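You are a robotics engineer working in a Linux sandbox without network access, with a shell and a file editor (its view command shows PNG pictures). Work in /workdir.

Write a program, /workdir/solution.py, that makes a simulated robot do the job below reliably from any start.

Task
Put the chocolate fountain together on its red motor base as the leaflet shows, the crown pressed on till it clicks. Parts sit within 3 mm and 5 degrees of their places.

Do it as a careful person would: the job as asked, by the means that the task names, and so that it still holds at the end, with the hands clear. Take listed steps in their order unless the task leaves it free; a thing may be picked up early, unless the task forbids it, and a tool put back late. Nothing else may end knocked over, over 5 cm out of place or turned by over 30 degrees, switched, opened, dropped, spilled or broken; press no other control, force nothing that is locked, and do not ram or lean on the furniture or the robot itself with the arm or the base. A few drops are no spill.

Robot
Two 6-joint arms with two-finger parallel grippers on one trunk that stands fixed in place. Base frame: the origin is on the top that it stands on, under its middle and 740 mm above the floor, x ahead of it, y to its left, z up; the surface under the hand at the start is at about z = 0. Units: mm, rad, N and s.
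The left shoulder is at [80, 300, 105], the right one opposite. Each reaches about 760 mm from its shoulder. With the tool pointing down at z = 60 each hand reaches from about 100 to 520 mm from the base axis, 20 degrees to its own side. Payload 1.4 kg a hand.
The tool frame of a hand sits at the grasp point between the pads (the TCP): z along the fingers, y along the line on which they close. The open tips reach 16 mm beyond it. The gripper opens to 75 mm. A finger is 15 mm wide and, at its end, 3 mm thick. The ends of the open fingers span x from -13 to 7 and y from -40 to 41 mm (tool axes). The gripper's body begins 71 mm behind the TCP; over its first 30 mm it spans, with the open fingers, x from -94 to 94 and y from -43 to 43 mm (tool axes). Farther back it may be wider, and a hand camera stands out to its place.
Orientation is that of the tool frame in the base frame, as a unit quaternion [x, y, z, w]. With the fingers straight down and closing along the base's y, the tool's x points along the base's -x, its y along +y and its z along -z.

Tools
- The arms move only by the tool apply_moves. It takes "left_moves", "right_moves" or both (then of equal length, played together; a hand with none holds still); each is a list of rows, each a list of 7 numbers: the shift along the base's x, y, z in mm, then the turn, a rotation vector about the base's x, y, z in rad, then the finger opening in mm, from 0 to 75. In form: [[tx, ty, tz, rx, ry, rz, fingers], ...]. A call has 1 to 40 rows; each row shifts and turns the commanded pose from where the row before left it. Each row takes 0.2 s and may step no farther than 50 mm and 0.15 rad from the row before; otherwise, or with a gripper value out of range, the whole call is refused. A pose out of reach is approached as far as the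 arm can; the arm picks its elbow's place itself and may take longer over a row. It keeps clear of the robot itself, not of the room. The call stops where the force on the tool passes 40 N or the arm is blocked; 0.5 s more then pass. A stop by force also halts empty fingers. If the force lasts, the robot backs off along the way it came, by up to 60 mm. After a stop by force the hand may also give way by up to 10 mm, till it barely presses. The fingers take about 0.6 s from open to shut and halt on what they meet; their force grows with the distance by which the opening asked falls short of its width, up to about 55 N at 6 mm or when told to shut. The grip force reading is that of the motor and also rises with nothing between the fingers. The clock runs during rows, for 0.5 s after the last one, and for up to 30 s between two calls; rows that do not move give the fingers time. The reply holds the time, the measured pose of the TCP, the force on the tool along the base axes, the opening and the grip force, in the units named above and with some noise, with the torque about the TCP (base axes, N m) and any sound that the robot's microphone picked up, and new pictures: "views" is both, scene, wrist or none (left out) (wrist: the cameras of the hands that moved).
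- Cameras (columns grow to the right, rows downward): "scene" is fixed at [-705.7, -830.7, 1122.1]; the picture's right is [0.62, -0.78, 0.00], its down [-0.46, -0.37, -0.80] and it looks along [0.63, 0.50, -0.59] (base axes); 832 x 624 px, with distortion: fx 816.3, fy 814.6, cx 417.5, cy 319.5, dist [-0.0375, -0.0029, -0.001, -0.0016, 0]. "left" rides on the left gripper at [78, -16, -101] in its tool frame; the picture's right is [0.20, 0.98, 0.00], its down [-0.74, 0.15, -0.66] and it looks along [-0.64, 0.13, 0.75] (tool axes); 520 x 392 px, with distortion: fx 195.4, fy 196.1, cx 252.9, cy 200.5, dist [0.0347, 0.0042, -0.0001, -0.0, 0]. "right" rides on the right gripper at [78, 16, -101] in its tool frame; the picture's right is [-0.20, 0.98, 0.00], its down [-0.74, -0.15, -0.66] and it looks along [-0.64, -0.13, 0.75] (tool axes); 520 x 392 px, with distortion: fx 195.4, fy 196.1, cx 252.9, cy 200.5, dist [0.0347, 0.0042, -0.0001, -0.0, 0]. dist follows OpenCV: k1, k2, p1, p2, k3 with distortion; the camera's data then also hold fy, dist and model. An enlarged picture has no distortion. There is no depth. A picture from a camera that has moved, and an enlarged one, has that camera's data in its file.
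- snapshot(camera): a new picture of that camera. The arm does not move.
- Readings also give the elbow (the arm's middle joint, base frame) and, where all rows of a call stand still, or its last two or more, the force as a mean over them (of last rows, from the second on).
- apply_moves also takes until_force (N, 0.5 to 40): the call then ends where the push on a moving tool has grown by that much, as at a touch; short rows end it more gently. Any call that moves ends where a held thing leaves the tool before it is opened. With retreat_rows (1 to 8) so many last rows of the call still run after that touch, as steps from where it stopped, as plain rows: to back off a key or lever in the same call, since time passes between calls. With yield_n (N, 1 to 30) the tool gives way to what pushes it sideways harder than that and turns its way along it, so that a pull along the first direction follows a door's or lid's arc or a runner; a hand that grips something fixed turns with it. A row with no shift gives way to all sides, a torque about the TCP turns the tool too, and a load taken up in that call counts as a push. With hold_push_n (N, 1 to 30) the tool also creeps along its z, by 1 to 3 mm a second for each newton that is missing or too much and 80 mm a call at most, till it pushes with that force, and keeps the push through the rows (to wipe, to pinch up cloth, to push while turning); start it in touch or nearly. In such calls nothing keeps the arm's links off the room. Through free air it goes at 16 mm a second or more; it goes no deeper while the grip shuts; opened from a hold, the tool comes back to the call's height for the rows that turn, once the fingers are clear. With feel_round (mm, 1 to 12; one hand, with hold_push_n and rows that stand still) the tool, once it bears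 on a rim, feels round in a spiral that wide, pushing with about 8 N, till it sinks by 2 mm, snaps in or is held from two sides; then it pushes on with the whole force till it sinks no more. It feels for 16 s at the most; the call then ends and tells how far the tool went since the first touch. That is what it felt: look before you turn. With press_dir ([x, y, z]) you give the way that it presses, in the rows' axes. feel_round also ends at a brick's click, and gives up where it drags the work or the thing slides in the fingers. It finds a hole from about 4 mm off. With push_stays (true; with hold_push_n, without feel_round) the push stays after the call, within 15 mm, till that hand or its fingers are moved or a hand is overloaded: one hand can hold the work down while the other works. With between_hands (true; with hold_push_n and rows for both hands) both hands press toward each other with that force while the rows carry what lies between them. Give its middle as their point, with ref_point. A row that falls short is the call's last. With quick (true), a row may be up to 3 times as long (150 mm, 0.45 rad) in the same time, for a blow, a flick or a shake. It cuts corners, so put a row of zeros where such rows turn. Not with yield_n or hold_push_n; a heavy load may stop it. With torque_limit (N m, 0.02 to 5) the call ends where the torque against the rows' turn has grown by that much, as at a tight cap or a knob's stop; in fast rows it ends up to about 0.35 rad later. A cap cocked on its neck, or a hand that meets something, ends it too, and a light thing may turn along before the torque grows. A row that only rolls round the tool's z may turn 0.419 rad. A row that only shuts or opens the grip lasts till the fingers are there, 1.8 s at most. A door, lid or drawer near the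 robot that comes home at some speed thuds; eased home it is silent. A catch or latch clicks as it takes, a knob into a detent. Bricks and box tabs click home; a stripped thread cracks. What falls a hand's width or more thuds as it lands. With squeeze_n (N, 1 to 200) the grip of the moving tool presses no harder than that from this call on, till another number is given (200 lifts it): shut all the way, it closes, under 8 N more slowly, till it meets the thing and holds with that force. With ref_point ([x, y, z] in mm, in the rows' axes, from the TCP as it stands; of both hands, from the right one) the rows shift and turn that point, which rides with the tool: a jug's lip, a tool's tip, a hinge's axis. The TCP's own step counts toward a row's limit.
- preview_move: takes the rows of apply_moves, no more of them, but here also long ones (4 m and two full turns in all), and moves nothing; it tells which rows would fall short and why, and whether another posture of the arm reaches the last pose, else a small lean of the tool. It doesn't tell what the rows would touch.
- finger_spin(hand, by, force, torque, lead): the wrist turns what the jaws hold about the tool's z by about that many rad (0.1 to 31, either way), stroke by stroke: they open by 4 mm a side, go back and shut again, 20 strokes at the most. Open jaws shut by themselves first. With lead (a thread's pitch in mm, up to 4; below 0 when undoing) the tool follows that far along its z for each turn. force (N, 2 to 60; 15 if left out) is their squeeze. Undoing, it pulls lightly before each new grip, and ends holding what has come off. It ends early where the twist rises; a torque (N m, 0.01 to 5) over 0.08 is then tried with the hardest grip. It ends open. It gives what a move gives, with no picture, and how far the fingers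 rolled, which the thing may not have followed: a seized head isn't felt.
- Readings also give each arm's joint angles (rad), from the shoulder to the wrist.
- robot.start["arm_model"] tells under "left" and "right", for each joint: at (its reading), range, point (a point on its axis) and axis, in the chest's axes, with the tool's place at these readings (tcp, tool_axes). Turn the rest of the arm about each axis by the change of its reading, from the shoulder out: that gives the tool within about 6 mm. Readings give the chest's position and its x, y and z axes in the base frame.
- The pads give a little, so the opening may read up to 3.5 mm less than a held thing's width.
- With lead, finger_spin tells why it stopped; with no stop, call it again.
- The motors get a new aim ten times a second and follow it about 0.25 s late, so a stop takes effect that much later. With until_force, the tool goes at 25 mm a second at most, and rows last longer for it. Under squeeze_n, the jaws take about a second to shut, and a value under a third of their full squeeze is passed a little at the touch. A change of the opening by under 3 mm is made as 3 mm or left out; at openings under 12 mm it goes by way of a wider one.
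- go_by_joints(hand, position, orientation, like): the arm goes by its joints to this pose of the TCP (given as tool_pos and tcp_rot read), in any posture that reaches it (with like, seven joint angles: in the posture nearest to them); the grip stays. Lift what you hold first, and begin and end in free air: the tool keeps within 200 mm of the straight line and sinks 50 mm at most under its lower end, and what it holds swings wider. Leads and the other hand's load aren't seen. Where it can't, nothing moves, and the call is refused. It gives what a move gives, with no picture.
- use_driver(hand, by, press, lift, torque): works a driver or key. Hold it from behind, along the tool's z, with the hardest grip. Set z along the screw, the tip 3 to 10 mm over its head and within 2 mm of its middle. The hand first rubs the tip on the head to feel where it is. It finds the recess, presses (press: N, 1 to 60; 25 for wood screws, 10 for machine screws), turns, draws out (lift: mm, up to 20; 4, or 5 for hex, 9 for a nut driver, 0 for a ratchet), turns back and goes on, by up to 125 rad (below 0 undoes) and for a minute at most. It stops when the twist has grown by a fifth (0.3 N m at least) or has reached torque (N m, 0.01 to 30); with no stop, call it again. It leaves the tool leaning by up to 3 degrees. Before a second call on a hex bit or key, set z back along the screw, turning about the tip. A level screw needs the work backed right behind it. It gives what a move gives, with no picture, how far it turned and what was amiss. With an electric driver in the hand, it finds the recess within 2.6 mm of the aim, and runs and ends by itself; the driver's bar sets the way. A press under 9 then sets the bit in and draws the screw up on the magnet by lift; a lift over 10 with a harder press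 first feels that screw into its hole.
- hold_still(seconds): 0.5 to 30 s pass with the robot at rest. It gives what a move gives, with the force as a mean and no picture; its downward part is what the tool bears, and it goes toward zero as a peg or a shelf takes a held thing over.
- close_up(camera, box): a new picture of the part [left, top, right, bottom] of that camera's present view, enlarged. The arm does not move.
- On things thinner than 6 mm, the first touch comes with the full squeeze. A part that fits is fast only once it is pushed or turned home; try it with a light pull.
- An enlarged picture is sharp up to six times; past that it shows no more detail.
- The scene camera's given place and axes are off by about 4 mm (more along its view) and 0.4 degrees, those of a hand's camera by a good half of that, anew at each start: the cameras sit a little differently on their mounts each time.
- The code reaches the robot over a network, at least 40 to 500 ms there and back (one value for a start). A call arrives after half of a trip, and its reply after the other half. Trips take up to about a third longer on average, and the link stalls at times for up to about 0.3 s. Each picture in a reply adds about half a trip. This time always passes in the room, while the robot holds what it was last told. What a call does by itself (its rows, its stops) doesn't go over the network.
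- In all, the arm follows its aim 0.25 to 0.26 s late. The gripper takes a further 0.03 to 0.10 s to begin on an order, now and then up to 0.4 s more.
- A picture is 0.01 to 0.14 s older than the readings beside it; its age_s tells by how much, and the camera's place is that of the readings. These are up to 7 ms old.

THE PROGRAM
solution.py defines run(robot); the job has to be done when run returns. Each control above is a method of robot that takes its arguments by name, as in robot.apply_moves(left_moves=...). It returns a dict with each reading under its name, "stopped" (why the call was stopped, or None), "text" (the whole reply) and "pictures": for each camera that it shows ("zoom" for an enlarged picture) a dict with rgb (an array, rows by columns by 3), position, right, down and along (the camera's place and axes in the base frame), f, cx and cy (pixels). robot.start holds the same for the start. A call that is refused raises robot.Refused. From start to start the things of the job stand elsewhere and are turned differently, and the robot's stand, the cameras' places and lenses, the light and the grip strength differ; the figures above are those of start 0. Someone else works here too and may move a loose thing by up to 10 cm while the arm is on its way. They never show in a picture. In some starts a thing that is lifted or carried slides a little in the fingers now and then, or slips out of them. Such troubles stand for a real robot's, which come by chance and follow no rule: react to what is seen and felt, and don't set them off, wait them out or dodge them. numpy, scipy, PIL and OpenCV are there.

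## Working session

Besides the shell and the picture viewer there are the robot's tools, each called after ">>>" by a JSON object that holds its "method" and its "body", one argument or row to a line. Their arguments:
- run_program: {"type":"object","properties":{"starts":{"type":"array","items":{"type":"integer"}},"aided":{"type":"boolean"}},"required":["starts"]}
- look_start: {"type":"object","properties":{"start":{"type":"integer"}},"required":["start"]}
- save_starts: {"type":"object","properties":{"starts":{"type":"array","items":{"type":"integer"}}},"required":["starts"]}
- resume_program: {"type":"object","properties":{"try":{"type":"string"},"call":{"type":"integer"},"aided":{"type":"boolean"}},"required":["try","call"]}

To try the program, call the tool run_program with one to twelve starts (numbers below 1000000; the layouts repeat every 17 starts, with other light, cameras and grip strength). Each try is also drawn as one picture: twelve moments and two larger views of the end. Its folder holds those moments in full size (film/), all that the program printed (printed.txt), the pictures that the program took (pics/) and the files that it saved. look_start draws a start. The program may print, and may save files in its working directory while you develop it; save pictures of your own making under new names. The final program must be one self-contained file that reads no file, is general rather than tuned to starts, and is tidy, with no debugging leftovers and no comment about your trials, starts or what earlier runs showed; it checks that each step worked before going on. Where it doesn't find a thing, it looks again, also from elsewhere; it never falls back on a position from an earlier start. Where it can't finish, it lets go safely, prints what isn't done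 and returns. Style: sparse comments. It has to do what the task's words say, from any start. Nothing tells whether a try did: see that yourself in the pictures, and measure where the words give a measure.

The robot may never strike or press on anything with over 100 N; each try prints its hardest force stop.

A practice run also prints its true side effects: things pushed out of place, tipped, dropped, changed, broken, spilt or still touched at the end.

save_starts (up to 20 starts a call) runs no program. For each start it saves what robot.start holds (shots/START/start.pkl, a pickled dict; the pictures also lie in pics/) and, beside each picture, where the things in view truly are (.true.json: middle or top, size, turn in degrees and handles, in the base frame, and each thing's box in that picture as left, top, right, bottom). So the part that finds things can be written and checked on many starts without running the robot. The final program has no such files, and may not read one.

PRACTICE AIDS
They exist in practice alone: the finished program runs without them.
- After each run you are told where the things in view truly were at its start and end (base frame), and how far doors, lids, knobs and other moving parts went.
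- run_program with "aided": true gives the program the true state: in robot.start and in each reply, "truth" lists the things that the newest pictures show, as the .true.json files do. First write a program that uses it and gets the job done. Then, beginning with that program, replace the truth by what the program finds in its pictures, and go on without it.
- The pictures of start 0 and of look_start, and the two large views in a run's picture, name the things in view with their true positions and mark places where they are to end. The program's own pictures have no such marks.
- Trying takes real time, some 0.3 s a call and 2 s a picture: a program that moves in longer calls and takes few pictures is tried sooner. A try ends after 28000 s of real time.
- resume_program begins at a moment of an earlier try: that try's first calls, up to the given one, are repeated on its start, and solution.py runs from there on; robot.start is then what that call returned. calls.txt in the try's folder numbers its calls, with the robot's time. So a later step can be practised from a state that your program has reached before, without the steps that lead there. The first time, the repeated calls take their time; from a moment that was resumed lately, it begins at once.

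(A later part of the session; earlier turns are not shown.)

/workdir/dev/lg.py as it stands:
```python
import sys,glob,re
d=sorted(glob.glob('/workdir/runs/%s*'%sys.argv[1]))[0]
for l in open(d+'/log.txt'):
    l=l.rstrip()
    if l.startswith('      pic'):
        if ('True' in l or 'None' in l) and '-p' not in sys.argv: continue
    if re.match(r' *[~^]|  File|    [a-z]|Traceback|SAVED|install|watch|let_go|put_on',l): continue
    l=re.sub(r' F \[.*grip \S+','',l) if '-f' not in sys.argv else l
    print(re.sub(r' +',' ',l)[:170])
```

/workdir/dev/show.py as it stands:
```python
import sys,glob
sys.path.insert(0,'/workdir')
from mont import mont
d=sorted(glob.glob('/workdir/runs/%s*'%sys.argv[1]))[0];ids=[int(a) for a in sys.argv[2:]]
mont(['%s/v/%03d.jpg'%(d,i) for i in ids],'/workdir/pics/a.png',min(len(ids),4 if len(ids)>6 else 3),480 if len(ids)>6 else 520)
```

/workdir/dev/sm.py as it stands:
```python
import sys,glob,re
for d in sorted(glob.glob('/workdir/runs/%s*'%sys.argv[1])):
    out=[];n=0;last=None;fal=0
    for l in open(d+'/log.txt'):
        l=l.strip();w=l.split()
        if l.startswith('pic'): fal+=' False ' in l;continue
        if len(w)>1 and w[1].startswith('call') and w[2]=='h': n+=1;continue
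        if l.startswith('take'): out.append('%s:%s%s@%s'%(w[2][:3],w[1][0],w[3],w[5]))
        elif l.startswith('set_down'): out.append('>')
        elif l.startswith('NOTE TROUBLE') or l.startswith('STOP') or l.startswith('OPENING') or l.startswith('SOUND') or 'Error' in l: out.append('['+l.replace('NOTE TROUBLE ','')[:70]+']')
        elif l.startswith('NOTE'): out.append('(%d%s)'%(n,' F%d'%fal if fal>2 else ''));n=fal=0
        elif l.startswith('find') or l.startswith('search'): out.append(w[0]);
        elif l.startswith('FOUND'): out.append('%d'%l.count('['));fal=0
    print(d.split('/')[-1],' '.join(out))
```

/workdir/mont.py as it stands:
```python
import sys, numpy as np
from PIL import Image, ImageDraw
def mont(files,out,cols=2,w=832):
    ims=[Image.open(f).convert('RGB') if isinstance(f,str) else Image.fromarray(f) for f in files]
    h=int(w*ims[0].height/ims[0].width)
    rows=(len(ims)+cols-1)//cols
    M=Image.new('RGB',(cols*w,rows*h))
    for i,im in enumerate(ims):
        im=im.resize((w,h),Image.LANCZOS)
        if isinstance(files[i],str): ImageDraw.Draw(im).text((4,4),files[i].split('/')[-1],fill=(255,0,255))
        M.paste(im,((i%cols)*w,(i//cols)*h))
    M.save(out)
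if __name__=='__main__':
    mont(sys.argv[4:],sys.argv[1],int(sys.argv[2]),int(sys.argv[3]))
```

>>> {"method": "run_program", "body": {
  "starts": [34,36,37,38,39,40,44,50],
  "aided": true
}}

```text
start 34: the program ran to its end; ended at 1118 s after 614 calls; force stops 0; side effects: none; picture: runs/046_start34/film.png
truly, at the start (base frame, mm): fountain motor base middle [421.0, 123.0, 51.0], turned 3.0 degrees; fountain basin middle [263.0, 355.0, 19.0], turned 56.0 degrees; fountain tower middle [249.0, 188.0, 77.0], turned 126.0 degrees; large fountain tier middle [222.0, -20.0, 17.0], turned 34.0 degrees; medium fountain tier middle [294.0, -258.0, 17.0], turned 140.0 degrees; small fountain tier middle [371.0, -41.0, 17.0], turned 116.0 degrees; fountain auger middle [477.0, 298.0, 11.0], turned 7.0 degrees; fountain crown middle [577.0, -210.0, 10.0], turned 4.0 degrees; black filter foam middle [425.0, -385.0, 45.0], turned -90.0 degrees; filter grid middle [285.0, -366.0, 50.0], turned -90.0 degrees; filter grid middle [285.0, -411.0, 50.0], turned -90.0 degrees; drip stand middle [285.0, -415.0, 13.0], turned -90.0 degrees; blue filter foam middle [425.0, -475.0, 45.0], turned -90.0 degrees; filter impeller middle [285.0, -459.0, 27.0], turned -90.0 degrees; chocolate fountain leaflet middle [624.0, 145.0, 133.0], turned -91.0 degrees; carbon cartridge middle [425.0, -560.0, 45.0], turned -90.0 degrees
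truly, at the end (base frame, mm): fountain motor base middle [421.0, 123.0, 51.0], turned 3.0 degrees; fountain basin middle [422.0, 123.0, 85.0], turned -4.0 degrees; fountain tower middle [422.0, 123.0, 146.0], turned 106.0 degrees; large fountain tier middle [422.0, 122.0, 130.0], turned 77.0 degrees; medium fountain tier middle [422.0, 123.0, 162.0], turned -169.0 degrees; small fountain tier middle [422.0, 123.0, 192.0], turned 116.0 degrees; fountain auger middle [422.0, 123.0, 168.0], turned -5.0 degrees; fountain crown middle [422.0, 123.0, 224.0], turned 54.0 degrees; filter grid middle [285.0, -411.0, 50.0], turned -90.0 degrees; filter grid middle [285.0, -366.0, 50.0], turned -90.0 degrees; filter impeller middle [285.0, -459.0, 27.0], turned -90.0 degrees; drip stand middle [285.0, -415.0, 13.0], turned -90.0 degrees; blue filter foam middle [425.0, -475.0, 45.0], turned -90.0 degrees; black filter foam middle [425.0, -385.0, 45.0], turned -90.0 degrees; carbon cartridge middle [425.0, -560.0, 45.0], turned -90.0 degrees; filter case middle [285.0, -640.0, 60.0], turned -90.0 degrees
DONE

start 36: the program ran to its end; ended at 820 s after 508 calls; force stops 0; side effects: none; picture: runs/046_start36/film.png
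truly, at the start (base frame, mm): fountain motor base middle [387.0, 240.0, 51.0], turned -108.0 degrees; fountain basin middle [218.0, 485.0, 19.0], turned 122.0 degrees; fountain tower middle [334.0, 63.0, 77.0], turned 170.0 degrees; large fountain tier middle [198.0, 61.0, 17.0], turned 104.0 degrees; medium fountain tier middle [218.0, -104.0, 17.0], turned -7.0 degrees; small fountain tier middle [440.0, 49.0, 17.0], turned 155.0 degrees; fountain auger middle [454.0, 460.0, 11.0], turned 15.0 degrees; fountain crown middle [332.0, -148.0, 10.0], turned 56.0 degrees; black filter foam middle [425.0, -285.0, 45.0], turned -90.0 degrees; blue filter foam middle [425.0, -375.0, 45.0], turned -90.0 degrees; filter grid middle [285.0, -311.0, 50.0], turned -90.0 degrees; filter grid middle [285.0, -266.0, 50.0], turned -90.0 degrees; filter impeller middle [285.0, -359.0, 27.0], turned -90.0 degrees; drip stand middle [285.0, -315.0, 13.0], turned -90.0 degrees; carbon cartridge middle [425.0, -460.0, 45.0], turned -90.0 degrees; chocolate fountain leaflet middle [628.0, 273.0, 133.0], turned -87.0 degrees
truly, at the end (base frame, mm): fountain motor base middle [387.0, 240.0, 51.0], turned -108.0 degrees; fountain basin middle [387.0, 240.0, 85.0], turned 72.0 degrees; fountain tower middle [387.0, 241.0, 146.0], turned -160.0 degrees; large fountain tier middle [388.0, 240.0, 130.0], turned 134.0 degrees; medium fountain tier middle [387.0, 240.0, 162.0], turned 56.0 degrees; small fountain tier middle [387.0, 240.0, 192.0], turned 164.0 degrees; fountain auger middle [387.0, 240.0, 168.0], turned 6.0 degrees; fountain crown middle [387.0, 241.0, 224.0], turned 106.0 degrees; filter case middle [285.0, -540.0, 60.0], turned -90.0 degrees; filter impeller middle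 [285.0, -359.0, 27.0], turned -90.0 degrees; filter grid middle [285.0, -311.0, 50.0], turned -90.0 degrees; carbon cartridge middle [425.0, -460.0, 45.0], turned -90.0 degrees; blue filter foam middle [425.0, -375.0, 45.0], turned -90.0 degrees; filter grid middle [285.0, -266.0, 50.0], turned -90.0 degrees; drip stand middle [285.0, -315.0, 13.0], turned -90.0 degrees; black filter foam middle [425.0, -285.0, 45.0], turned -90.0 degrees
DONE

start 37: the program ran to its end; ended at 754 s after 481 calls; force stops 0; side effects: none; picture: runs/046_start37/film.png
truly, at the start (base frame, mm): fountain motor base middle [211.0, 12.0, 51.0], turned 1.0 degrees; fountain basin middle [227.0, 270.0, 19.0], turned -90.0 degrees; fountain tower middle [413.0, -91.0, 77.0], turned -48.0 degrees; large fountain tier middle [159.0, -162.0, 17.0], turned -151.0 degrees; medium fountain tier middle [291.0, -350.0, 17.0], turned 37.0 degrees; small fountain tier middle [507.0, -297.0, 17.0], turned -107.0 degrees; fountain auger middle [441.0, 290.0, 11.0], turned -11.0 degrees; fountain crown middle [408.0, -361.0, 10.0], turned -14.0 degrees; black filter foam middle [425.0, -485.0, 45.0], turned -90.0 degrees; filter grid middle [285.0, -466.0, 50.0], turned -90.0 degrees; drip stand middle [285.0, -515.0, 13.0], turned -90.0 degrees; blue filter foam middle [425.0, -575.0, 45.0], turned -90.0 degrees; filter impeller middle [285.0, -559.0, 27.0], turned -90.0 degrees; chocolate fountain leaflet middle [622.0, 50.0, 133.0], turned -86.0 degrees; carbon cartridge middle [425.0, -660.0, 45.0], turned -90.0 degrees
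truly, at the end (base frame, mm): fountain basin middle [210.0, 12.0, 85.0], turned -178.0 degrees; fountain tower middle [210.0, 12.0, 146.0], turned -20.0 degrees; large fountain tier middle [210.0, 12.0, 130.0], turned 174.0 degrees; medium fountain tier middle [211.0, 12.0, 162.0], turned 137.0 degrees; small fountain tier middle [210.0, 12.0, 192.0], turned -42.0 degrees; fountain auger middle [211.0, 12.0, 168.0], turned -44.0 degrees; fountain crown middle [210.0, 12.0, 224.0], turned 53.0 degrees; filter grid middle [285.0, -466.0, 50.0], turned -90.0 degrees; filter grid middle [285.0, -511.0, 50.0], turned -90.0 degrees; filter impeller middle [285.0, -559.0, 27.0], turned -90.0 degrees; drip stand middle [285.0, -515.0, 13.0], turned -90.0 degrees; black filter foam middle [425.0, -485.0, 45.0], turned -90.0 degrees; blue filter foam middle [425.0, -575.0, 45.0], turned -90.0 degrees; carbon cartridge middle [425.0, -660.0, 45.0], turned -90.0 degrees; filter case middle [285.0, -740.0, 60.0], turned -90.0 degrees
DONE

start 38: the program ran to its end; ended at 742 s after 515 calls; force stops 0; side effects: none; picture: runs/046_start38/film.png
truly, at the start (base frame, mm): fountain motor base middle [275.0, 188.0, 51.0], turned 153.0 degrees; fountain basin middle [326.0, 415.0, 19.0], turned -5.0 degrees; fountain tower middle [434.0, 88.0, 77.0], turned -167.0 degrees; large fountain tier middle [239.0, -90.0, 17.0], turned -128.0 degrees; medium fountain tier middle [281.0, -264.0, 17.0], turned -144.0 degrees; small fountain tier middle [510.0, -248.0, 17.0], turned -8.0 degrees; fountain auger middle [457.0, 321.0, 11.0], turned 0.0 degrees; fountain crown middle [396.0, -87.0, 10.0], turned 130.0 degrees; black filter foam middle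 [425.0, -385.0, 45.0], turned -90.0 degrees; filter grid middle [285.0, -366.0, 50.0], turned -90.0 degrees; filter grid middle [285.0, -411.0, 50.0], turned -90.0 degrees; drip stand middle [285.0, -415.0, 13.0], turned -90.0 degrees; blue filter foam middle [425.0, -475.0, 45.0], turned -90.0 degrees; filter impeller middle [285.0, -459.0, 27.0], turned -90.0 degrees; chocolate fountain leaflet middle [596.0, 136.0, 133.0], turned -94.0 degrees; carbon cartridge middle [425.0, -560.0, 45.0], turned -90.0 degrees
truly, at the end (base frame, mm): fountain motor base middle [275.0, 188.0, 51.0], turned 153.0 degrees; fountain basin middle [275.0, 188.0, 85.0], turned -35.0 degrees; fountain tower middle [275.0, 189.0, 146.0], turned -147.0 degrees; large fountain tier middle [276.0, 189.0, 130.0], turned -99.0 degrees; medium fountain tier middle [275.0, 189.0, 162.0], turned -104.0 degrees; small fountain tier middle [276.0, 189.0, 192.0], turned 42.0 degrees; fountain auger middle [274.0, 188.0, 168.0], turned -44.0 degrees; fountain crown middle [275.0, 189.0, 224.0], turned 149.0 degrees; filter grid middle [285.0, -411.0, 50.0], turned -90.0 degrees; filter grid middle [285.0, -366.0, 50.0], turned -90.0 degrees; drip stand middle [285.0, -415.0, 13.0], turned -90.0 degrees; blue filter foam middle [425.0, -475.0, 45.0], turned -90.0 degrees; black filter foam middle [425.0, -385.0, 45.0], turned -90.0 degrees; carbon cartridge middle [425.0, -560.0, 45.0], turned -90.0 degrees; filter case middle [285.0, -640.0, 60.0], turned -90.0 degrees; filter lid middle [425.0, -755.0, 28.0], turned -90.0 degrees
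DONE

start 39: the program ran to its end; ended at 657 s after 438 calls; force stops 0; side effects: none; picture: runs/046_start39/film.png
truly, at the start (base frame, mm): fountain motor base middle [297.0, 206.0, 51.0], turned -19.0 degrees; fountain basin middle [306.0, 479.0, 19.0], turned -27.0 degrees; fountain tower middle [422.0, 65.0, 77.0], turned 73.0 degrees; large fountain tier middle [234.0, 14.0, 17.0], turned 58.0 degrees; medium fountain tier middle [200.0, -166.0, 17.0], turned 164.0 degrees; small fountain tier middle [487.0, -64.0, 17.0], turned -21.0 degrees; fountain auger middle [464.0, 394.0, 11.0], turned -11.0 degrees; fountain crown middle [477.0, 146.0, 10.0], turned 0.0 degrees; black filter foam middle [425.0, -285.0, 45.0], turned -90.0 degrees; blue filter foam middle [425.0, -375.0, 45.0], turned -90.0 degrees; filter grid middle [285.0, -311.0, 50.0], turned -90.0 degrees; filter grid middle [285.0, -266.0, 50.0], turned -90.0 degrees; filter impeller middle [285.0, -359.0, 27.0], turned -90.0 degrees; drip stand middle [285.0, -315.0, 13.0], turned -90.0 degrees; carbon cartridge middle [425.0, -460.0, 45.0], turned -90.0 degrees; chocolate fountain leaflet middle [633.0, 261.0, 133.0], turned -90.0 degrees
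truly, at the end (base frame, mm): fountain motor base middle [297.0, 206.0, 51.0], turned -19.0 degrees; fountain basin middle [297.0, 205.0, 85.0], turned -77.0 degrees; fountain tower middle [297.0, 206.0, 146.0], turned 93.0 degrees; large fountain tier middle [297.0, 205.0, 130.0], turned 78.0 degrees; medium fountain tier middle [297.0, 205.0, 162.0], turned -146.0 degrees; small fountain tier middle [297.0, 206.0, 192.0], turned -1.0 degrees; fountain auger middle [297.0, 206.0, 168.0], turned -23.0 degrees; fountain crown middle [297.0, 206.0, 224.0], turned 60.0 degrees; filter impeller middle [285.0, -359.0, 27.0], turned -90.0 degrees; filter case middle [285.0, -540.0, 60.0], turned -90.0 degrees; filter grid middle [285.0, -311.0, 50.0], turned -90.0 degrees; carbon cartridge middle [425.0, -460.0, 45.0], turned -90.0 degrees; filter grid middle [285.0, -266.0, 50.0], turned -90.0 degrees; blue filter foam middle [425.0, -375.0, 45.0], turned -90.0 degrees; drip stand middle [285.0, -315.0, 13.0], turned -90.0 degrees; black filter foam middle [425.0, -285.0, 45.0], turned -90.0 degrees
DONE

start 40: the program ran to its end; ended at 972 s after 523 calls; force stops 0; side effects: none; picture: runs/046_start40/film.png
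truly, at the start (base frame, mm): fountain motor base middle [320.0, 220.0, 51.0], turned -90.0 degrees; fountain basin middle [296.0, 444.0, 19.0], turned 92.0 degrees; fountain tower middle [456.0, 123.0, 77.0], turned -121.0 degrees; large fountain tier middle [106.0, 137.0, 17.0], turned 159.0 degrees; medium fountain tier middle [213.0, -97.0, 17.0], turned -169.0 degrees; small fountain tier middle [453.0, -23.0, 17.0], turned -135.0 degrees; fountain auger middle [489.0, 395.0, 11.0], turned 3.0 degrees; fountain crown middle [287.0, 15.0, 10.0], turned -1.0 degrees; black filter foam middle [425.0, -285.0, 45.0], turned -90.0 degrees; blue filter foam middle [425.0, -375.0, 45.0], turned -90.0 degrees; filter grid middle [285.0, -311.0, 50.0], turned -90.0 degrees; filter grid middle [285.0, -266.0, 50.0], turned -90.0 degrees; filter impeller middle [285.0, -359.0, 27.0], turned -90.0 degrees; drip stand middle [285.0, -315.0, 13.0], turned -90.0 degrees; carbon cartridge middle [425.0, -460.0, 45.0], turned -90.0 degrees; chocolate fountain leaflet middle [633.0, 257.0, 133.0], turned -88.0 degrees
truly, at the end (base frame, mm): fountain motor base middle [320.0, 220.0, 51.0], turned -90.0 degrees; fountain basin middle [319.0, 220.0, 85.0], turned 35.0 degrees; fountain tower middle [319.0, 219.0, 146.0], turned -124.0 degrees; large fountain tier middle [319.0, 220.0, 130.0], turned 169.0 degrees; medium fountain tier middle [319.0, 219.0, 162.0], turned -112.0 degrees; small fountain tier middle [318.0, 220.0, 192.0], turned -105.0 degrees; fountain auger middle [320.0, 221.0, 168.0], turned -12.0 degrees; fountain crown middle [319.0, 219.0, 224.0], turned 39.0 degrees; filter case middle [285.0, -540.0, 60.0], turned -90.0 degrees; filter impeller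 middle [285.0, -359.0, 27.0], turned -90.0 degrees; filter grid middle [285.0, -311.0, 50.0], turned -90.0 degrees; carbon cartridge middle [425.0, -460.0, 45.0], turned -90.0 degrees; filter grid middle [285.0, -266.0, 50.0], turned -90.0 degrees; blue filter foam middle [425.0, -375.0, 45.0], turned -90.0 degrees; drip stand middle [285.0, -315.0, 13.0], turned -90.0 degrees; black filter foam middle [425.0, -285.0, 45.0], turned -90.0 degrees
DONE

start 44: the program ran to its end; ended at 1121 s after 750 calls; force stops 0; side effects: none; picture: runs/046_start44/film.png
truly, at the start (base frame, mm): fountain motor base middle [209.0, 227.0, 51.0], turned -77.0 degrees; fountain basin middle [243.0, 477.0, 19.0], turned -93.0 degrees; fountain tower middle [175.0, -124.0, 77.0], turned -3.0 degrees; large fountain tier middle [428.0, 160.0, 17.0], turned 7.0 degrees; medium fountain tier middle [292.0, -92.0, 17.0], turned 94.0 degrees; small fountain tier middle [478.0, -29.0, 17.0], turned 109.0 degrees; fountain auger middle [392.0, 364.0, 11.0], turned -2.0 degrees; fountain crown middle [438.0, -179.0, 10.0], turned 62.0 degrees; black filter foam middle [425.0, -285.0, 45.0], turned -90.0 degrees; blue filter foam middle [425.0, -375.0, 45.0], turned -90.0 degrees; filter grid middle [285.0, -311.0, 50.0], turned -90.0 degrees; filter grid middle [285.0, -266.0, 50.0], turned -90.0 degrees; filter impeller middle [285.0, -359.0, 27.0], turned -90.0 degrees; drip stand middle [285.0, -315.0, 13.0], turned -90.0 degrees; carbon cartridge middle [425.0, -460.0, 45.0], turned -90.0 degrees; chocolate fountain leaflet middle [636.0, 291.0, 133.0], turned -89.0 degrees
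truly, at the end (base frame, mm): fountain motor base middle [209.0, 227.0, 51.0], turned -77.0 degrees; fountain basin middle [209.0, 226.0, 85.0], turned -129.0 degrees; fountain tower middle [209.0, 226.0, 146.0], turned 68.0 degrees; large fountain tier middle [209.0, 226.0, 130.0], turned 46.0 degrees; medium fountain tier middle [209.0, 225.0, 162.0], turned 135.0 degrees; small fountain tier middle [209.0, 225.0, 192.0], turned 126.0 degrees; fountain auger middle [209.0, 227.0, 168.0], turned 81.0 degrees; fountain crown middle [209.0, 226.0, 224.0], turned 93.0 degrees; filter case middle [285.0, -540.0, 60.0], turned -90.0 degrees; filter impeller middle [285.0, -359.0, 27.0], turned -90.0 degrees; filter grid middle [285.0, -311.0, 50.0], turned -90.0 degrees; carbon cartridge middle [425.0, -460.0, 45.0], turned -90.0 degrees; filter grid middle [285.0, -266.0, 50.0], turned -90.0 degrees; blue filter foam middle [425.0, -375.0, 45.0], turned -90.0 degrees; drip stand middle [285.0, -315.0, 13.0], turned -90.0 degrees; black filter foam middle [425.0, -285.0, 45.0], turned -90.0 degrees
DONE

start 50: the program ran to its end; ended at 870 s after 598 calls; force stops 0; side effects: none; picture: runs/046_start50/film.png
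truly, at the start (base frame, mm): fountain motor base middle [231.0, -104.0, 51.0], turned 81.0 degrees; fountain basin middle [168.0, 133.0, 19.0], turned -74.0 degrees; fountain tower middle [370.0, -102.0, 77.0], turned -176.0 degrees; large fountain tier middle [196.0, -287.0, 17.0], turned -104.0 degrees; medium fountain tier middle [436.0, -472.0, 17.0], turned 149.0 degrees; small fountain tier middle [349.0, -258.0, 17.0], turned -59.0 degrees; fountain auger middle [362.0, 125.0, 11.0], turned 3.0 degrees; fountain crown middle [242.0, -422.0, 10.0], turned -1.0 degrees; chocolate fountain leaflet middle [580.0, -129.0, 133.0], turned -92.0 degrees; black filter foam middle [375.0, -635.0, 45.0], turned -90.0 degrees; filter grid middle [235.0, -616.0, 50.0], turned -90.0 degrees; filter grid middle [235.0, -661.0, 50.0], turned -90.0 degrees; drip stand middle [235.0, -665.0, 13.0], turned -90.0 degrees; blue filter foam middle [375.0, -725.0, 45.0], turned -90.0 degrees
truly, at the end (base frame, mm): fountain motor base middle [231.0, -104.0, 51.0], turned 81.0 degrees; fountain basin middle [230.0, -104.0, 85.0], turned -104.0 degrees; fountain tower middle [229.0, -104.0, 146.0], turned -116.0 degrees; large fountain tier middle [229.0, -104.0, 130.0], turned -13.0 degrees; medium fountain tier middle [229.0, -105.0, 162.0], turned -140.0 degrees; small fountain tier middle [228.0, -104.0, 192.0], turned -70.0 degrees; fountain auger middle [230.0, -104.0, 168.0], turned -63.0 degrees; fountain crown middle [229.0, -104.0, 224.0], turned 38.0 degrees; filter grid middle [235.0, -616.0, 50.0], turned -90.0 degrees; filter grid middle [235.0, -661.0, 50.0], turned -90.0 degrees; black filter foam middle [375.0, -635.0, 45.0], turned -90.0 degrees; drip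 stand middle [235.0, -665.0, 13.0], turned -90.0 degrees; filter impeller middle [235.0, -709.0, 27.0], turned -90.0 degrees; blue filter foam middle [375.0, -725.0, 45.0], turned -90.0 degrees
DONE
```

```bash
cd /workdir; python dev/sm.py 046
```

```text
046_start34 find 8 bas:l20@46 (7) tow:r50@103 (9) lar:l48@161 (11) med:l48@217 (9) sma:l42@282 (5) aug:l-90@325 > aug:l80@354 (16) cro:r35@442 > cro:l42@475 [the crown is not where it should be call 480] search (1) find cro:r35@493 (0) > cro:l42@525 (0) [SOUND 603 snap] (19)
046_start36 find 8 bas:l20@21 (7) tow:l42@75 (7) lar:l48@126 (12) med:l42@195 (8) sma:l42@249 (16) aug:l90@330 > aug:l90@359 (12) cro:l42@434 [SOUND 497 snap] (15)
046_start37 find 8 bas:l20@22 (6) tow:r42@74 (16) lar:l44@165 (13) med:r42@238 (8) sma:r42@294 (5) aug:l90@338 (13) cro:r42@417 [SOUND 471 snap] (13)
046_start38 find 8 bas:l30@22 [the basin is not where it should be call 27] search find bas:l30@31 (6) tow:r50@81 (13) lar:l44@155 (14) med:l48@232 (9) sma:r54@298 (10) aug:l80@363 (14) cro:l42@450 [SOUND 504 snap] (14)
046_start39 find 8 bas:l30@21 (7) tow:r50@83 (7) lar:l48@135 (11) med:l42@201 (8) sma:l42@262 (6) aug:l90@311 (11) cro:l42@387 [SOUND 429 snap] (13)
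046_start40 find 8 bas:l30@21 [STOP 32 stopped in row 4 (left hand): the held thing left the tool; th] [OPENING 32 24.6 5.7] [the basin slipped in the fingers call 32] search (0) find bas:l30@49 (7) tow:r58@106 (10) lar:r35@173 > lar:l48@202 (11) med:l42@270 (9) sma:l42@331 (7) aug:l80@381 (12) cro:l42@460 [SOUND 513 snap] (14)
046_start44 find 8 bas:l30@22 (8) tow:l42@87 [STOP 104 stopped in row 8 (left hand): the held thing left the tool; t] [OPENING 104 43.6 0.0] [the tower slipped in the fingers call 104] search (1) find tow:l42@123 (10) lar:r54@188 (16) med:l48@255 (8) sma:l48@307 (19) aug:l-70@402 > aug:r80@432 [the auger would not go on call 547] (36) [the auger would not go on call 615] (25) (18) cro:l48@678 [SOUND 739 snap] (14)
046_start50 find 8 bas:r30@21 (6) tow:r42@73 (10) lar:r6@135 > lar:l48@165 (11) med:r42@231 (9) sma:r42@292 [the small is not where it should be call 295] search find sma:r42@303 (12) aug:l90@374 (32) cro:r42@496 [SOUND 587 snap] (24)
```

```bash
cd /workdir; python dev/lg.py 046_start44 | awk '/take right auger/,/take left crown/' | cut -c1-150 | head -120
```

```text
take right auger 80 call 432 t1230
 auger call461 h 161.3 err [-2. 3.9] lean 0.7 -> 154.0 [225.0, 387.0] 7
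 auger call464 h 161.8 err [ 4.1 -1.1] lean 2.6 -> 154.0 [223.0, 385.0] 8
 auger call467 h 159.8 err [1.1 2. ] lean 1.6 -> 154.0 [222.0, 384.0] 7
 auger call470 h 159.7 err [0.9 2.9] lean 0.9 -> 154.0 [222.0, 384.0] 6
 auger call473 h 159.4 err [-0.8 -0.7] lean 0.6 -> 154.0 [222.0, 384.0] 6
 auger call474 h 160.2 err [ 2.5 -0.8] lean 1.8 -> -154.0 [222.0, 384.0] 7
 auger call477 h 159.2 err [-0.1 -0.1] lean 0.7 -> 154.0 [222.0, 384.0] 6
 auger call478 h 160.2 err [ 4.4 -0.6] lean 2.0 -> -154.0 [222.0, 384.0] 7
 auger call481 h 159.0 err [-0.1 -0. ] lean 0.9 -> 154.0 [222.0, 384.0] 6
 auger call482 h 160.6 err [ 5.6 -0.5] lean 2.1 -> -154.0 [222.0, 385.0] 7
 auger call485 h 159.1 err [-1. 0.4] lean 1.0 -> 154.0 [222.0, 384.0] 6
 auger call488 h 159.1 err [-1.2 3.9] lean 0.9 -> 154.0 [222.0, 384.0] 6
 auger call491 h 160.0 err [-0.9 -0.4] lean 1.0 -> 154.0 [222.0, 384.0] 6
 auger call494 h 159.5 err [3.5 3.9] lean 1.4 -> 154.0 [222.0, 384.0] 6
 auger call497 h 159.6 err [0.2 0.4] lean 1.3 -> 154.0 [222.0, 384.0] 6
 auger call500 h 158.7 err [-0.2 4.1] lean 1.4 -> 154.0 [222.0, 384.0] 6
 auger call503 h 159.6 err [-1.6 0.7] lean 1.5 -> 154.0 [222.0, 384.0] 6
 auger call504 h 159.5 err [1.8 1. ] lean 2.2 -> -154.0 [222.0, 384.0] 7
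 auger call507 h 154.5 err [-0.1 1.9] lean 1.4 -> 154.0 [222.0, 384.0] 4
 auger call510 h 155.5 err [0.1 1.4] lean 0.9 -> 154.0 [222.0, 384.0] 4
 auger call513 h 154.1 err [-2.8 -2.5] lean 1.3 -> 154.0 [222.0, 383.0] 4
 auger call516 h 154.7 err [-1.3 -2.6] lean 1.2 -> 154.0 [222.0, 384.0] 4
 auger call517 h 155.5 err [ 0.9 -2.6] lean 1.6 -> -154.0 [222.0, 384.0] 6
 auger call520 h 153.6 err [-2.1 -2. ] lean 1.2 -> 154.0 [222.0, 384.0] 4
 auger call523 h 155.1 err [-1.7 0. ] lean 1.0 -> 154.0 [222.0, 384.0] 4
 auger call524 h 154.5 err [-0.2 -1.8] lean 1.4 -> -154.0 [222.0, 384.0] 6
 auger call527 h 153.4 err [-2. -2.3] lean 1.1 -> 154.0 [222.0, 384.0] 4
 auger call530 h 153.6 err [-1.2 1.9] lean 1.2 -> 154.0 [222.0, 383.0] 4
 auger call533 h 154.9 err [-1.3 3.9] lean 1.2 -> 154.0 [222.0, 384.0] 4
 auger call534 h 154.8 err [0.4 2.8] lean 1.5 -> -154.0 [222.0, 384.0] 5
 auger call537 h 153.3 err [-3. 3.1] lean 1.4 -> 154.0 [222.0, 384.0] 4
 auger call540 h 154.9 err [-3.2 -3.6] lean 0.7 -> 154.0 [223.0, 384.0] 4
 auger call543 h 154.8 err [-3. -2.4] lean 0.7 -> 154.0 [222.0, 384.0] 4
 auger call546 h 154.4 err [-3. -5.4] lean 0.9 -> 154.0 [222.0, 384.0] 4
 auger call547 h 154.4 err [ 0.4 -5.1] lean 1.2 -> -154.0 [222.0, 384.0] 5
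NOTE TROUBLE the auger would not go on call 547
recover call 547 t1412
NOTE auger [0.07, 0.42, 0.33, 0.22, 0.22, 0.24, 0.23, 0.24, 0.17, 0.16, 0.18, 0.13, 0.11, 0.08, 0.12] call 553
 auger call559 h 155.6 err [ 1.2 -5.4] lean 1.1 -> 154.0 [222.0, 384.0] 5
 auger call562 h 154.4 err [0.4 0.9] lean 0.6 -> 154.0 [222.0, 384.0] 4
 auger call563 h 155.7 err [ 3.9 -0.2] lean 1.3 -> -154.0 [222.0, 384.0] 6
 auger call566 h 153.2 err [-2. 0.8] lean 0.8 -> 154.0 [222.0, 383.0] 4
 auger call567 h 154.5 err [1.2 0.1] lean 1.3 -> -154.0 [222.0, 384.0] 6
 auger call570 h 153.4 err [-0.8 0.6] lean 0.9 -> 154.0 [222.0, 384.0] 4
 auger call571 h 154.3 err [ 2.8 -0.2] lean 1.2 -> -154.0 [222.0, 384.0] 6
 auger call574 h 153.1 err [-2. 0.4] lean 1.0 -> 154.0 [222.0, 384.0] 4
 auger call577 h 154.6 err [-2.2 2.5] lean 1.0 -> 154.0 [222.0, 384.0] 4
 auger call578 h 154.4 err [1. 1.7] lean 1.6 -> -154.0 [222.0, 384.0] 6
 auger call581 h 153.3 err [-0.9 2. ] lean 1.2 -> 154.0 [222.0, 384.0] 4
 auger call584 h 153.7 err [ 0.1 -2.9] lean 1.4 -> 154.0 [222.0, 384.0] 4
 auger call585 h 154.5 err [ 3.9 -2.6] lean 1.5 -> -154.0 [222.0, 384.0] 6
 auger call588 h 152.8 err [-3.4 -1.4] lean 1.5 -> 154.0 [222.0, 383.0] 4
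 auger call591 h 156.8 err [-1. 3.2] lean 0.8 -> 154.0 [225.0, 386.0] 5
 auger call594 h 155.3 err [-2.7 -1. ] lean 1.1 -> 154.0 [224.0, 385.0] 4
 auger call597 h 156.2 err [ 0. -0.7] lean 1.1 -> 154.0 [225.0, 386.0] 5
 auger call598 h 154.3 err [ 2.2 -0.7] lean 1.2 -> -154.0 [222.0, 384.0] 5
 auger call601 h 152.9 err [-3.4 0.1] lean 1.4 -> 154.0 [222.0, 383.0] 4
 auger call604 h 155.3 err [-1.3 5.4] lean 0.6 -> 154.0 [223.0, 385.0] 4
 auger call607 h 155.4 err [-0.9 2.7] lean 0.6 -> 154.0 [224.0, 385.0] 4
 auger call608 h 154.9 err [2.5 4.4] lean 1.3 -> -154.0 [222.0, 384.0] 6
 auger call611 h 153.9 err [-3.2 5.3] lean 0.7 -> 154.0 [223.0, 384.0] 4
 auger call614 h 153.0 err [-3. -4.1] lean 1.0 -> 154.0 [222.0, 384.0] 4
 auger call615 h 153.9 err [ 0.3 -3.6] lean 1.1 -> -154.0 [222.0, 384.0] 6
NOTE TROUBLE the auger would not go on call 615
recover call 615 t1521
NOTE auger [0.08, 0.43, 0.37, 0.24, 0.21, 0.26, 0.19, 0.24, 0.14, 0.18, 0.2, 0.17, 0.18, 0.2, 0.1] call 620
 auger call626 h 155.3 err [6. 0.6] lean 3.1 -> 154.0 [222.0, 384.0] 6
 auger call629 h 155.3 err [-0.2 1.9] lean 0.6 -> 154.0 [223.0, 384.0] 3
 auger call632 h 157.1 err [-0.1 -1. ] lean 0.6 -> 154.0 [224.0, 385.0] 3
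 auger call633 h 155.4 err [ 3.9 -0.4] lean 1.5 -> -154.0 [222.0, 383.0] 5
 auger call636 h 159.1 err [-0.1 0.5] lean 0.8 -> 154.0 [228.0, 389.0] 3
 auger call637 h 154.1 err [ 2.9 -0.1] lean 1.1 -> -154.0 [222.0, 383.0] 4
 auger call640 h 157.9 err [-0.9 0.8] lean 0.7 -> 154.0 [226.0, 388.0] 3
 auger call641 h 149.6 err [ 0.9 -0. ] lean 0.6 -> -154.0 [217.0, 378.0] 3
 auger call644 h 142.3 err [ 1.8 -0.5] lean 0.5 -> -154.0 [210.0, 371.0] 3
 auger call646 h 142.5 err [ 0.1 -0.1] lean 0.8 -> 1.0 [210.0, 371.0] 3
 auger call650 h 112.2 err [ 0.1 -0. ] lean 0.7 -> 1.0 [180.0, 341.0] 3
 auger call654 h 83.9 err [0.4 0.6] lean 0.2 -> 1.0 [150.0, 311.0] 3
 auger call658 h 64.1 err [0.2 0.2] lean 0.2 -> 1.0 [130.0, 291.0] 3
 auger call662 h 63.2 err [13.6 -2.3] lean 7.1 -> 0.0 [131.0, 291.0] 1
 auger call664 h 33.6 err [ 3.7 -1. ] lean 2.4 -> 1.0 [101.0, 261.0] 0
 auger call666 h 32.0 err [4.3 0.4] lean 1.6 -> 2.0 [99.0, 259.0] 1
 auger call668 h 26.4 err [3.4 1.2] lean 1.5 -> 3.0 [94.0, 254.0] 1
 auger call671 h 20.8 err [ 8. -0.8] lean 0.3 -> 0.0 [88.0, 248.0] 1
NOTE auger [0.38, 0.06] call 676
 auger call676 h 19.6 err [1.1 4. ] lean 1.5 -> -1.0 [88.0, 248.0] 0
take left crown 48 call 678 t1647
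```

```bash
cd /workdir; python dev/lg.py 046_start44 -p | awk '/take right auger/,/call478/' | cut -c1-150 | head -60
```

```text
take right auger 80 call 432 t1230
 pic252 call435 right auger True 0.76 n78 s2 [-0.6 -0.5 -3.9]
 pic253 call437 right auger True 0.72 n88 s3 [ 1.5 -0.5 -3.3]
 pic254 call439 right auger True 0.79 n92 s1 [-0.1 0.4 -2.1]
 pic255 call441 right auger True 0.77 n92 s2 [-0.5 0.5 -2.1]
 pic256 call443 right auger True 0.74 n100 s2 [-1.5 1. -0.6]
 pic257 call445 right auger True 0.78 n100 s1 [-0.1 -0.3 -1.8]
 pic258 call447 right auger True 0.77 n100 s1 [-0.7 0.4 -0.5]
 pic259 call452 right auger True 0.77 n38 s1 [ 1.1 -0.4 1.2]
 pic260 call455 right base* None 0.00 n0 s0 [0. 0. 0.]
 pic260 call455 right tower None 0.00 n0 s0 [0. 0. 0.]
 pic260 call455 right auger None 0.76 n24 s2 [ 0.5 1.7 -0.4]
 pic261 call456 scene base* True 0.70 n939 s3 [-0.3 2. -1.3]
 pic261 call456 scene tower None 0.00 n0 s0 [0. 0. 0.]
 pic261 call456 scene auger None 0.71 n24 s2 [-0.6 3.6 1.9]
 pic262 call457 right base* None 0.00 n0 s0 [0. 0. 0.]
 pic262 call457 right tower None 0.00 n0 s0 [0. 0. 0.]
 pic262 call457 right auger None 0.77 n24 s1 [ 0.5 1.7 -0.4]
 pic263 call458 scene tower None 0.00 n0 s0 [0. 0. 0.]
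 pic263 call458 scene auger None 0.69 n29 s2 [-0.3 4.4 1.5]
 pic264 call460 right base* None 0.00 n0 s0 [0. 0. 0.]
 pic264 call460 right tower None 0.00 n0 s0 [0. 0. 0.]
 pic264 call460 right auger None 0.78 n23 s1 [ 0.6 1.7 -0.4]
 pic265 call461 scene tower None 0.00 n0 s0 [0. 0. 0.]
 pic265 call461 scene auger None 0.62 n28 s4 [0.7 6.2 3.2]
 auger call461 h 161.3 err [-2. 3.9] lean 0.7 -> 154.0 [225.0, 387.0] 7
 pic266 call463 right base* None 0.00 n0 s0 [0. 0. 0.]
 pic266 call463 right tower None 0.00 n0 s0 [0. 0. 0.]
 pic266 call463 right auger None 0.78 n24 s1 [ 0.5 1.7 -0.4]
 pic267 call464 scene tower None 0.00 n0 s0 [0. 0. 0.]
 pic267 call464 scene auger True 0.61 n54 s4 [-3.6 1.8 2.7]
 auger call464 h 161.8 err [ 4.1 -1.1] lean 2.6 -> 154.0 [223.0, 385.0] 8
 pic268 call466 right base* None 0.00 n0 s0 [0. 0. 0.]
 pic268 call466 right tower None 0.00 n0 s0 [0. 0. 0.]
 pic268 call466 right auger None 0.79 n23 s1 [ 0.7 1.6 -0.5]
 pic269 call467 scene tower None 0.00 n0 s0 [0. 0. 0.]
 pic269 call467 scene auger True 0.48 n42 s1 [ 2.9 3.6 -1.6] | 0.47 n42 s0 [1.5 0.9 0.2]
 auger call467 h 159.8 err [1.1 2. ] lean 1.6 -> 154.0 [222.0, 384.0] 7
 pic270 call469 right base* None 0.00 n0 s0 [0. 0. 0.]
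 pic270 call469 right tower None 0.00 n0 s0 [0. 0. 0.]
 pic270 call469 right auger None 0.80 n23 s1 [ 0.7 1.6 -0.6]
 pic271 call470 scene tower None 0.00 n0 s0 [0. 0. 0.]
 pic271 call470 scene auger None 0.48 n25 s0 [ 0.2 -0.6 0.1]
 auger call470 h 159.7 err [0.9 2.9] lean 0.9 -> 154.0 [222.0, 384.0] 6
 pic272 call472 right base* None 0.00 n0 s0 [0. 0. 0.]
 pic272 call472 right tower None 0.00 n0 s0 [0. 0. 0.]
 pic272 call472 right auger None 0.80 n23 s1 [ 0.7 1.6 -0.6]
 pic273 call473 scene tower None 0.00 n0 s0 [0. 0. 0.]
 pic273 call473 scene auger None 0.00 n0 s0 [0. 0. 0.]
 auger call473 h 159.4 err [-0.8 -0.7] lean 0.6 -> 154.0 [222.0, 384.0] 6
 auger call474 h 160.2 err [ 2.5 -0.8] lean 1.8 -> -154.0 [222.0, 384.0] 7
 pic274 call476 right base* None 0.00 n0 s0 [0. 0. 0.]
 pic274 call476 right tower None 0.00 n0 s0 [0. 0. 0.]
 pic274 call476 right auger None 0.80 n23 s1 [ 0.7 1.5 -0.6]
 pic275 call477 scene tower None 0.00 n0 s0 [0. 0. 0.]
 pic275 call477 scene auger None 0.00 n0 s0 [0. 0. 0.]
 auger call477 h 159.2 err [-0.1 -0.1] lean 0.7 -> 154.0 [222.0, 384.0] 6
 auger call478 h 160.2 err [ 4.4 -0.6] lean 2.0 -> -154.0 [222.0, 384.0] 7
```

```bash
cd /workdir/dev; cat dry.py fake.py; cd ..; python dev/show.py 046_start44 261 267 266
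```

```text
from s5 import *
import traceback,os
def fingers(self,width,**k):
    self.width=width;self.opening=width or self.grip.width-1
def dry(s):
    f='/workdir/shots/job%d.pkl'%s
    job,d=replay(s) if not os.path.exists(f) else (None,data(s))
    if job: pickle.dump((job.bare,job.seen,job.white),open(f,'wb'))
    job=Job(type('R',(),dict(start=d['start'])));job.bare,job.seen,job.white=pickle.load(open(f,'rb'))
    for n,b in truth_bodies(truth(d)).items(): 
        mode=os.environ.get('MODE','')
        if mode and n=='crown': b=Body(n,b.foot,-UP if mode=='inv' else polar(RNG.uniform(0,6.3)))
        if mode=='side' and n=='tower': b=Body(n,b.foot+77*UP-77*(a:=polar(RNG.uniform(0,6.3))),a)
        job.parts[n].lay(b,1.5)
    if os.environ.get('MODE')=='side':
        job.map_clutter();job.borders=ConvexHull(np.array([a.chain.foot for a in job.arms]+[x for p in job.known() for x in p.body.cloud(25)])[:,:2]).equations
        for n in ('tower','crown'): job.parts[n].lay([b for b in job.free_places(job.parts[n],2) if b.lying][0],1.5)
    job.map_clutter();job.out=[];return job
def patch():
    Arm.follow=nofollow;Arm.fingers=fingers;Arm.push=lambda self,*a: setattr(self,'heard','snap')
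    Bench.look=lambda self,cam,*parts,**k:[True]*len(parts)
    Job.find=lambda *a,**k:True
    Job.inspect=lambda *a:True
    Job.check_attitude=lambda *a:None
    def pg(self,arm,cams,gate,room): self.shift(arm,gate-7);return True
    Job.pass_gate=pg
    _take=Job.take
    def take(self,arm,part,grip):
        m=self.best_grasp(self.around(arm,part),part.body,grip)[0]
        self.out.append('%s:%s%.0f(%.1f)'%(part.name[:3],arm.side[0],np.degrees(np.arctan2(-grip.load.axis[0],-grip.load.axis[2])),m));_take(self,arm,part,grip)
    Job.take=take
    _watch=Job.watch
    def watch(self,w,p,t):
        c=_watch(self,w,p,t);v=t-c[0].aim().eye if c else None
        sc=self.settle(self.scene).sees(t+np.array([20*polar(a) for a in (0.,1.5,3.,4.5)])).mean()
        self.out[-1]+=('/r%.0f,%d,h%.0f,d%.0f'%(np.degrees(c[0].on.q[5]),norm(v),np.degrees(bearing(v)),-np.degrees(np.arcsin(unit(v)[2]))) if c else '/-')+('S' if sc>.7 else '');return c
    Job.watch=watch
    _sd=Job.set_down
    def sd(self,arm,body): self.out[-1]+='>';_sd(self,arm,body)
    Job.set_down=sd
    Job.note=lambda self,*a: self.out.append('[%s]'%a[1]) if '[%s]'%a[1] not in self.out else 0
if __name__=='__main__':
  jobs=[(int(s),dry(int(s))) for s in sys.argv[1:]];patch()
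  for s,job in jobs:
    t0=time.time()
    try:
        job.survey();job.rest()
        for n in STEPS: job.install(job.parts[n])
    except Exception as e:
        job.out.append(repr(e)+' '+'>'.join(f.name for f in traceback.extract_tb(e.__traceback__)[1:]))
    print(s,' '.join(job.out),'%.0fs'%(time.time()-t0),flush=True)
from util import *
def clutter_from_truth(T):
    out=[]
    for t in T:
        if t['name'] in NAMES: continue
        c=np.array(t['centre']);s=np.array(t['size'])
        g=np.array(combinations(*[np.linspace(-v/2,v/2,int(v/12)+2) for v in s])).T
        if 'leaflet' in t['name']: g=g[g[:,1]+s[1]/2>=(g[:,2]+s[2]/2)*.55]
        out.append(g@about(UP,rad(t['yaw'])).T+c)
    return np.vstack(out)
def truth_of(st):
    T={}
    for f in __import__('glob').glob(f'/workdir/shots/{st%17}/pics/*.true.json'):
        d=json.load(open(f));d=d if isinstance(d,list) else d.get('things',d)
        for t in d: T[t['name']+str(t['centre'])]=t
    return list(T.values())
def init_truth(job,T):
    for n,b in truth_bodies(T).items():
        if n=='basin': b.foot[2]=.9
        job.parts[n].put(b,G['Part'].LYING if n=='auger' else G['Part'].STANDING,1.5)
    job.clutter=clutter_from_truth(T)
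class Fake:
    def __init__(s,st): s.start=pickle.load(open(f'/workdir/shots/{st}/start.pkl','rb'))
def nofollow(self,path,free=True): self.q=path[-1];self.command=self.q
if __name__=='__main__':
  Arm.follow=nofollow
  for st in range(17):
    job=Job(Fake(st));init_truth(job,truth_of(st));t0=time.time();out=[]
    try:
      for a in job.arms: job.park(a)
    except Trouble as e: out.append(str(e))
    for n,step in STEPS.items():
        part=job.parts[n]
        if not part.guess: out.append(n+':?');continue
        pl=job.plan(part)
        if pl:
            arm,tilt=pl;m1=job.best_grasp(arm,part.body,tilt,job.space(arm,[part]))[0];m2,R,line=job.best_placing(arm,held(n,tilt),job.space(arm,[part],job.stack[0].body.foot))
            out.append('%s:%s%d(%.1f,%.1f)'%(n,arm.side[0],np.degrees(tilt)+.5,m1,m2))
        else: out.append(n+':NONE')
        part.put(Body(n,job.parts[step.support].body.at(step.seat)),Part.STACKED,1)
    print(st,' '.join(out),'%.0fs'%(time.time()-t0))
```

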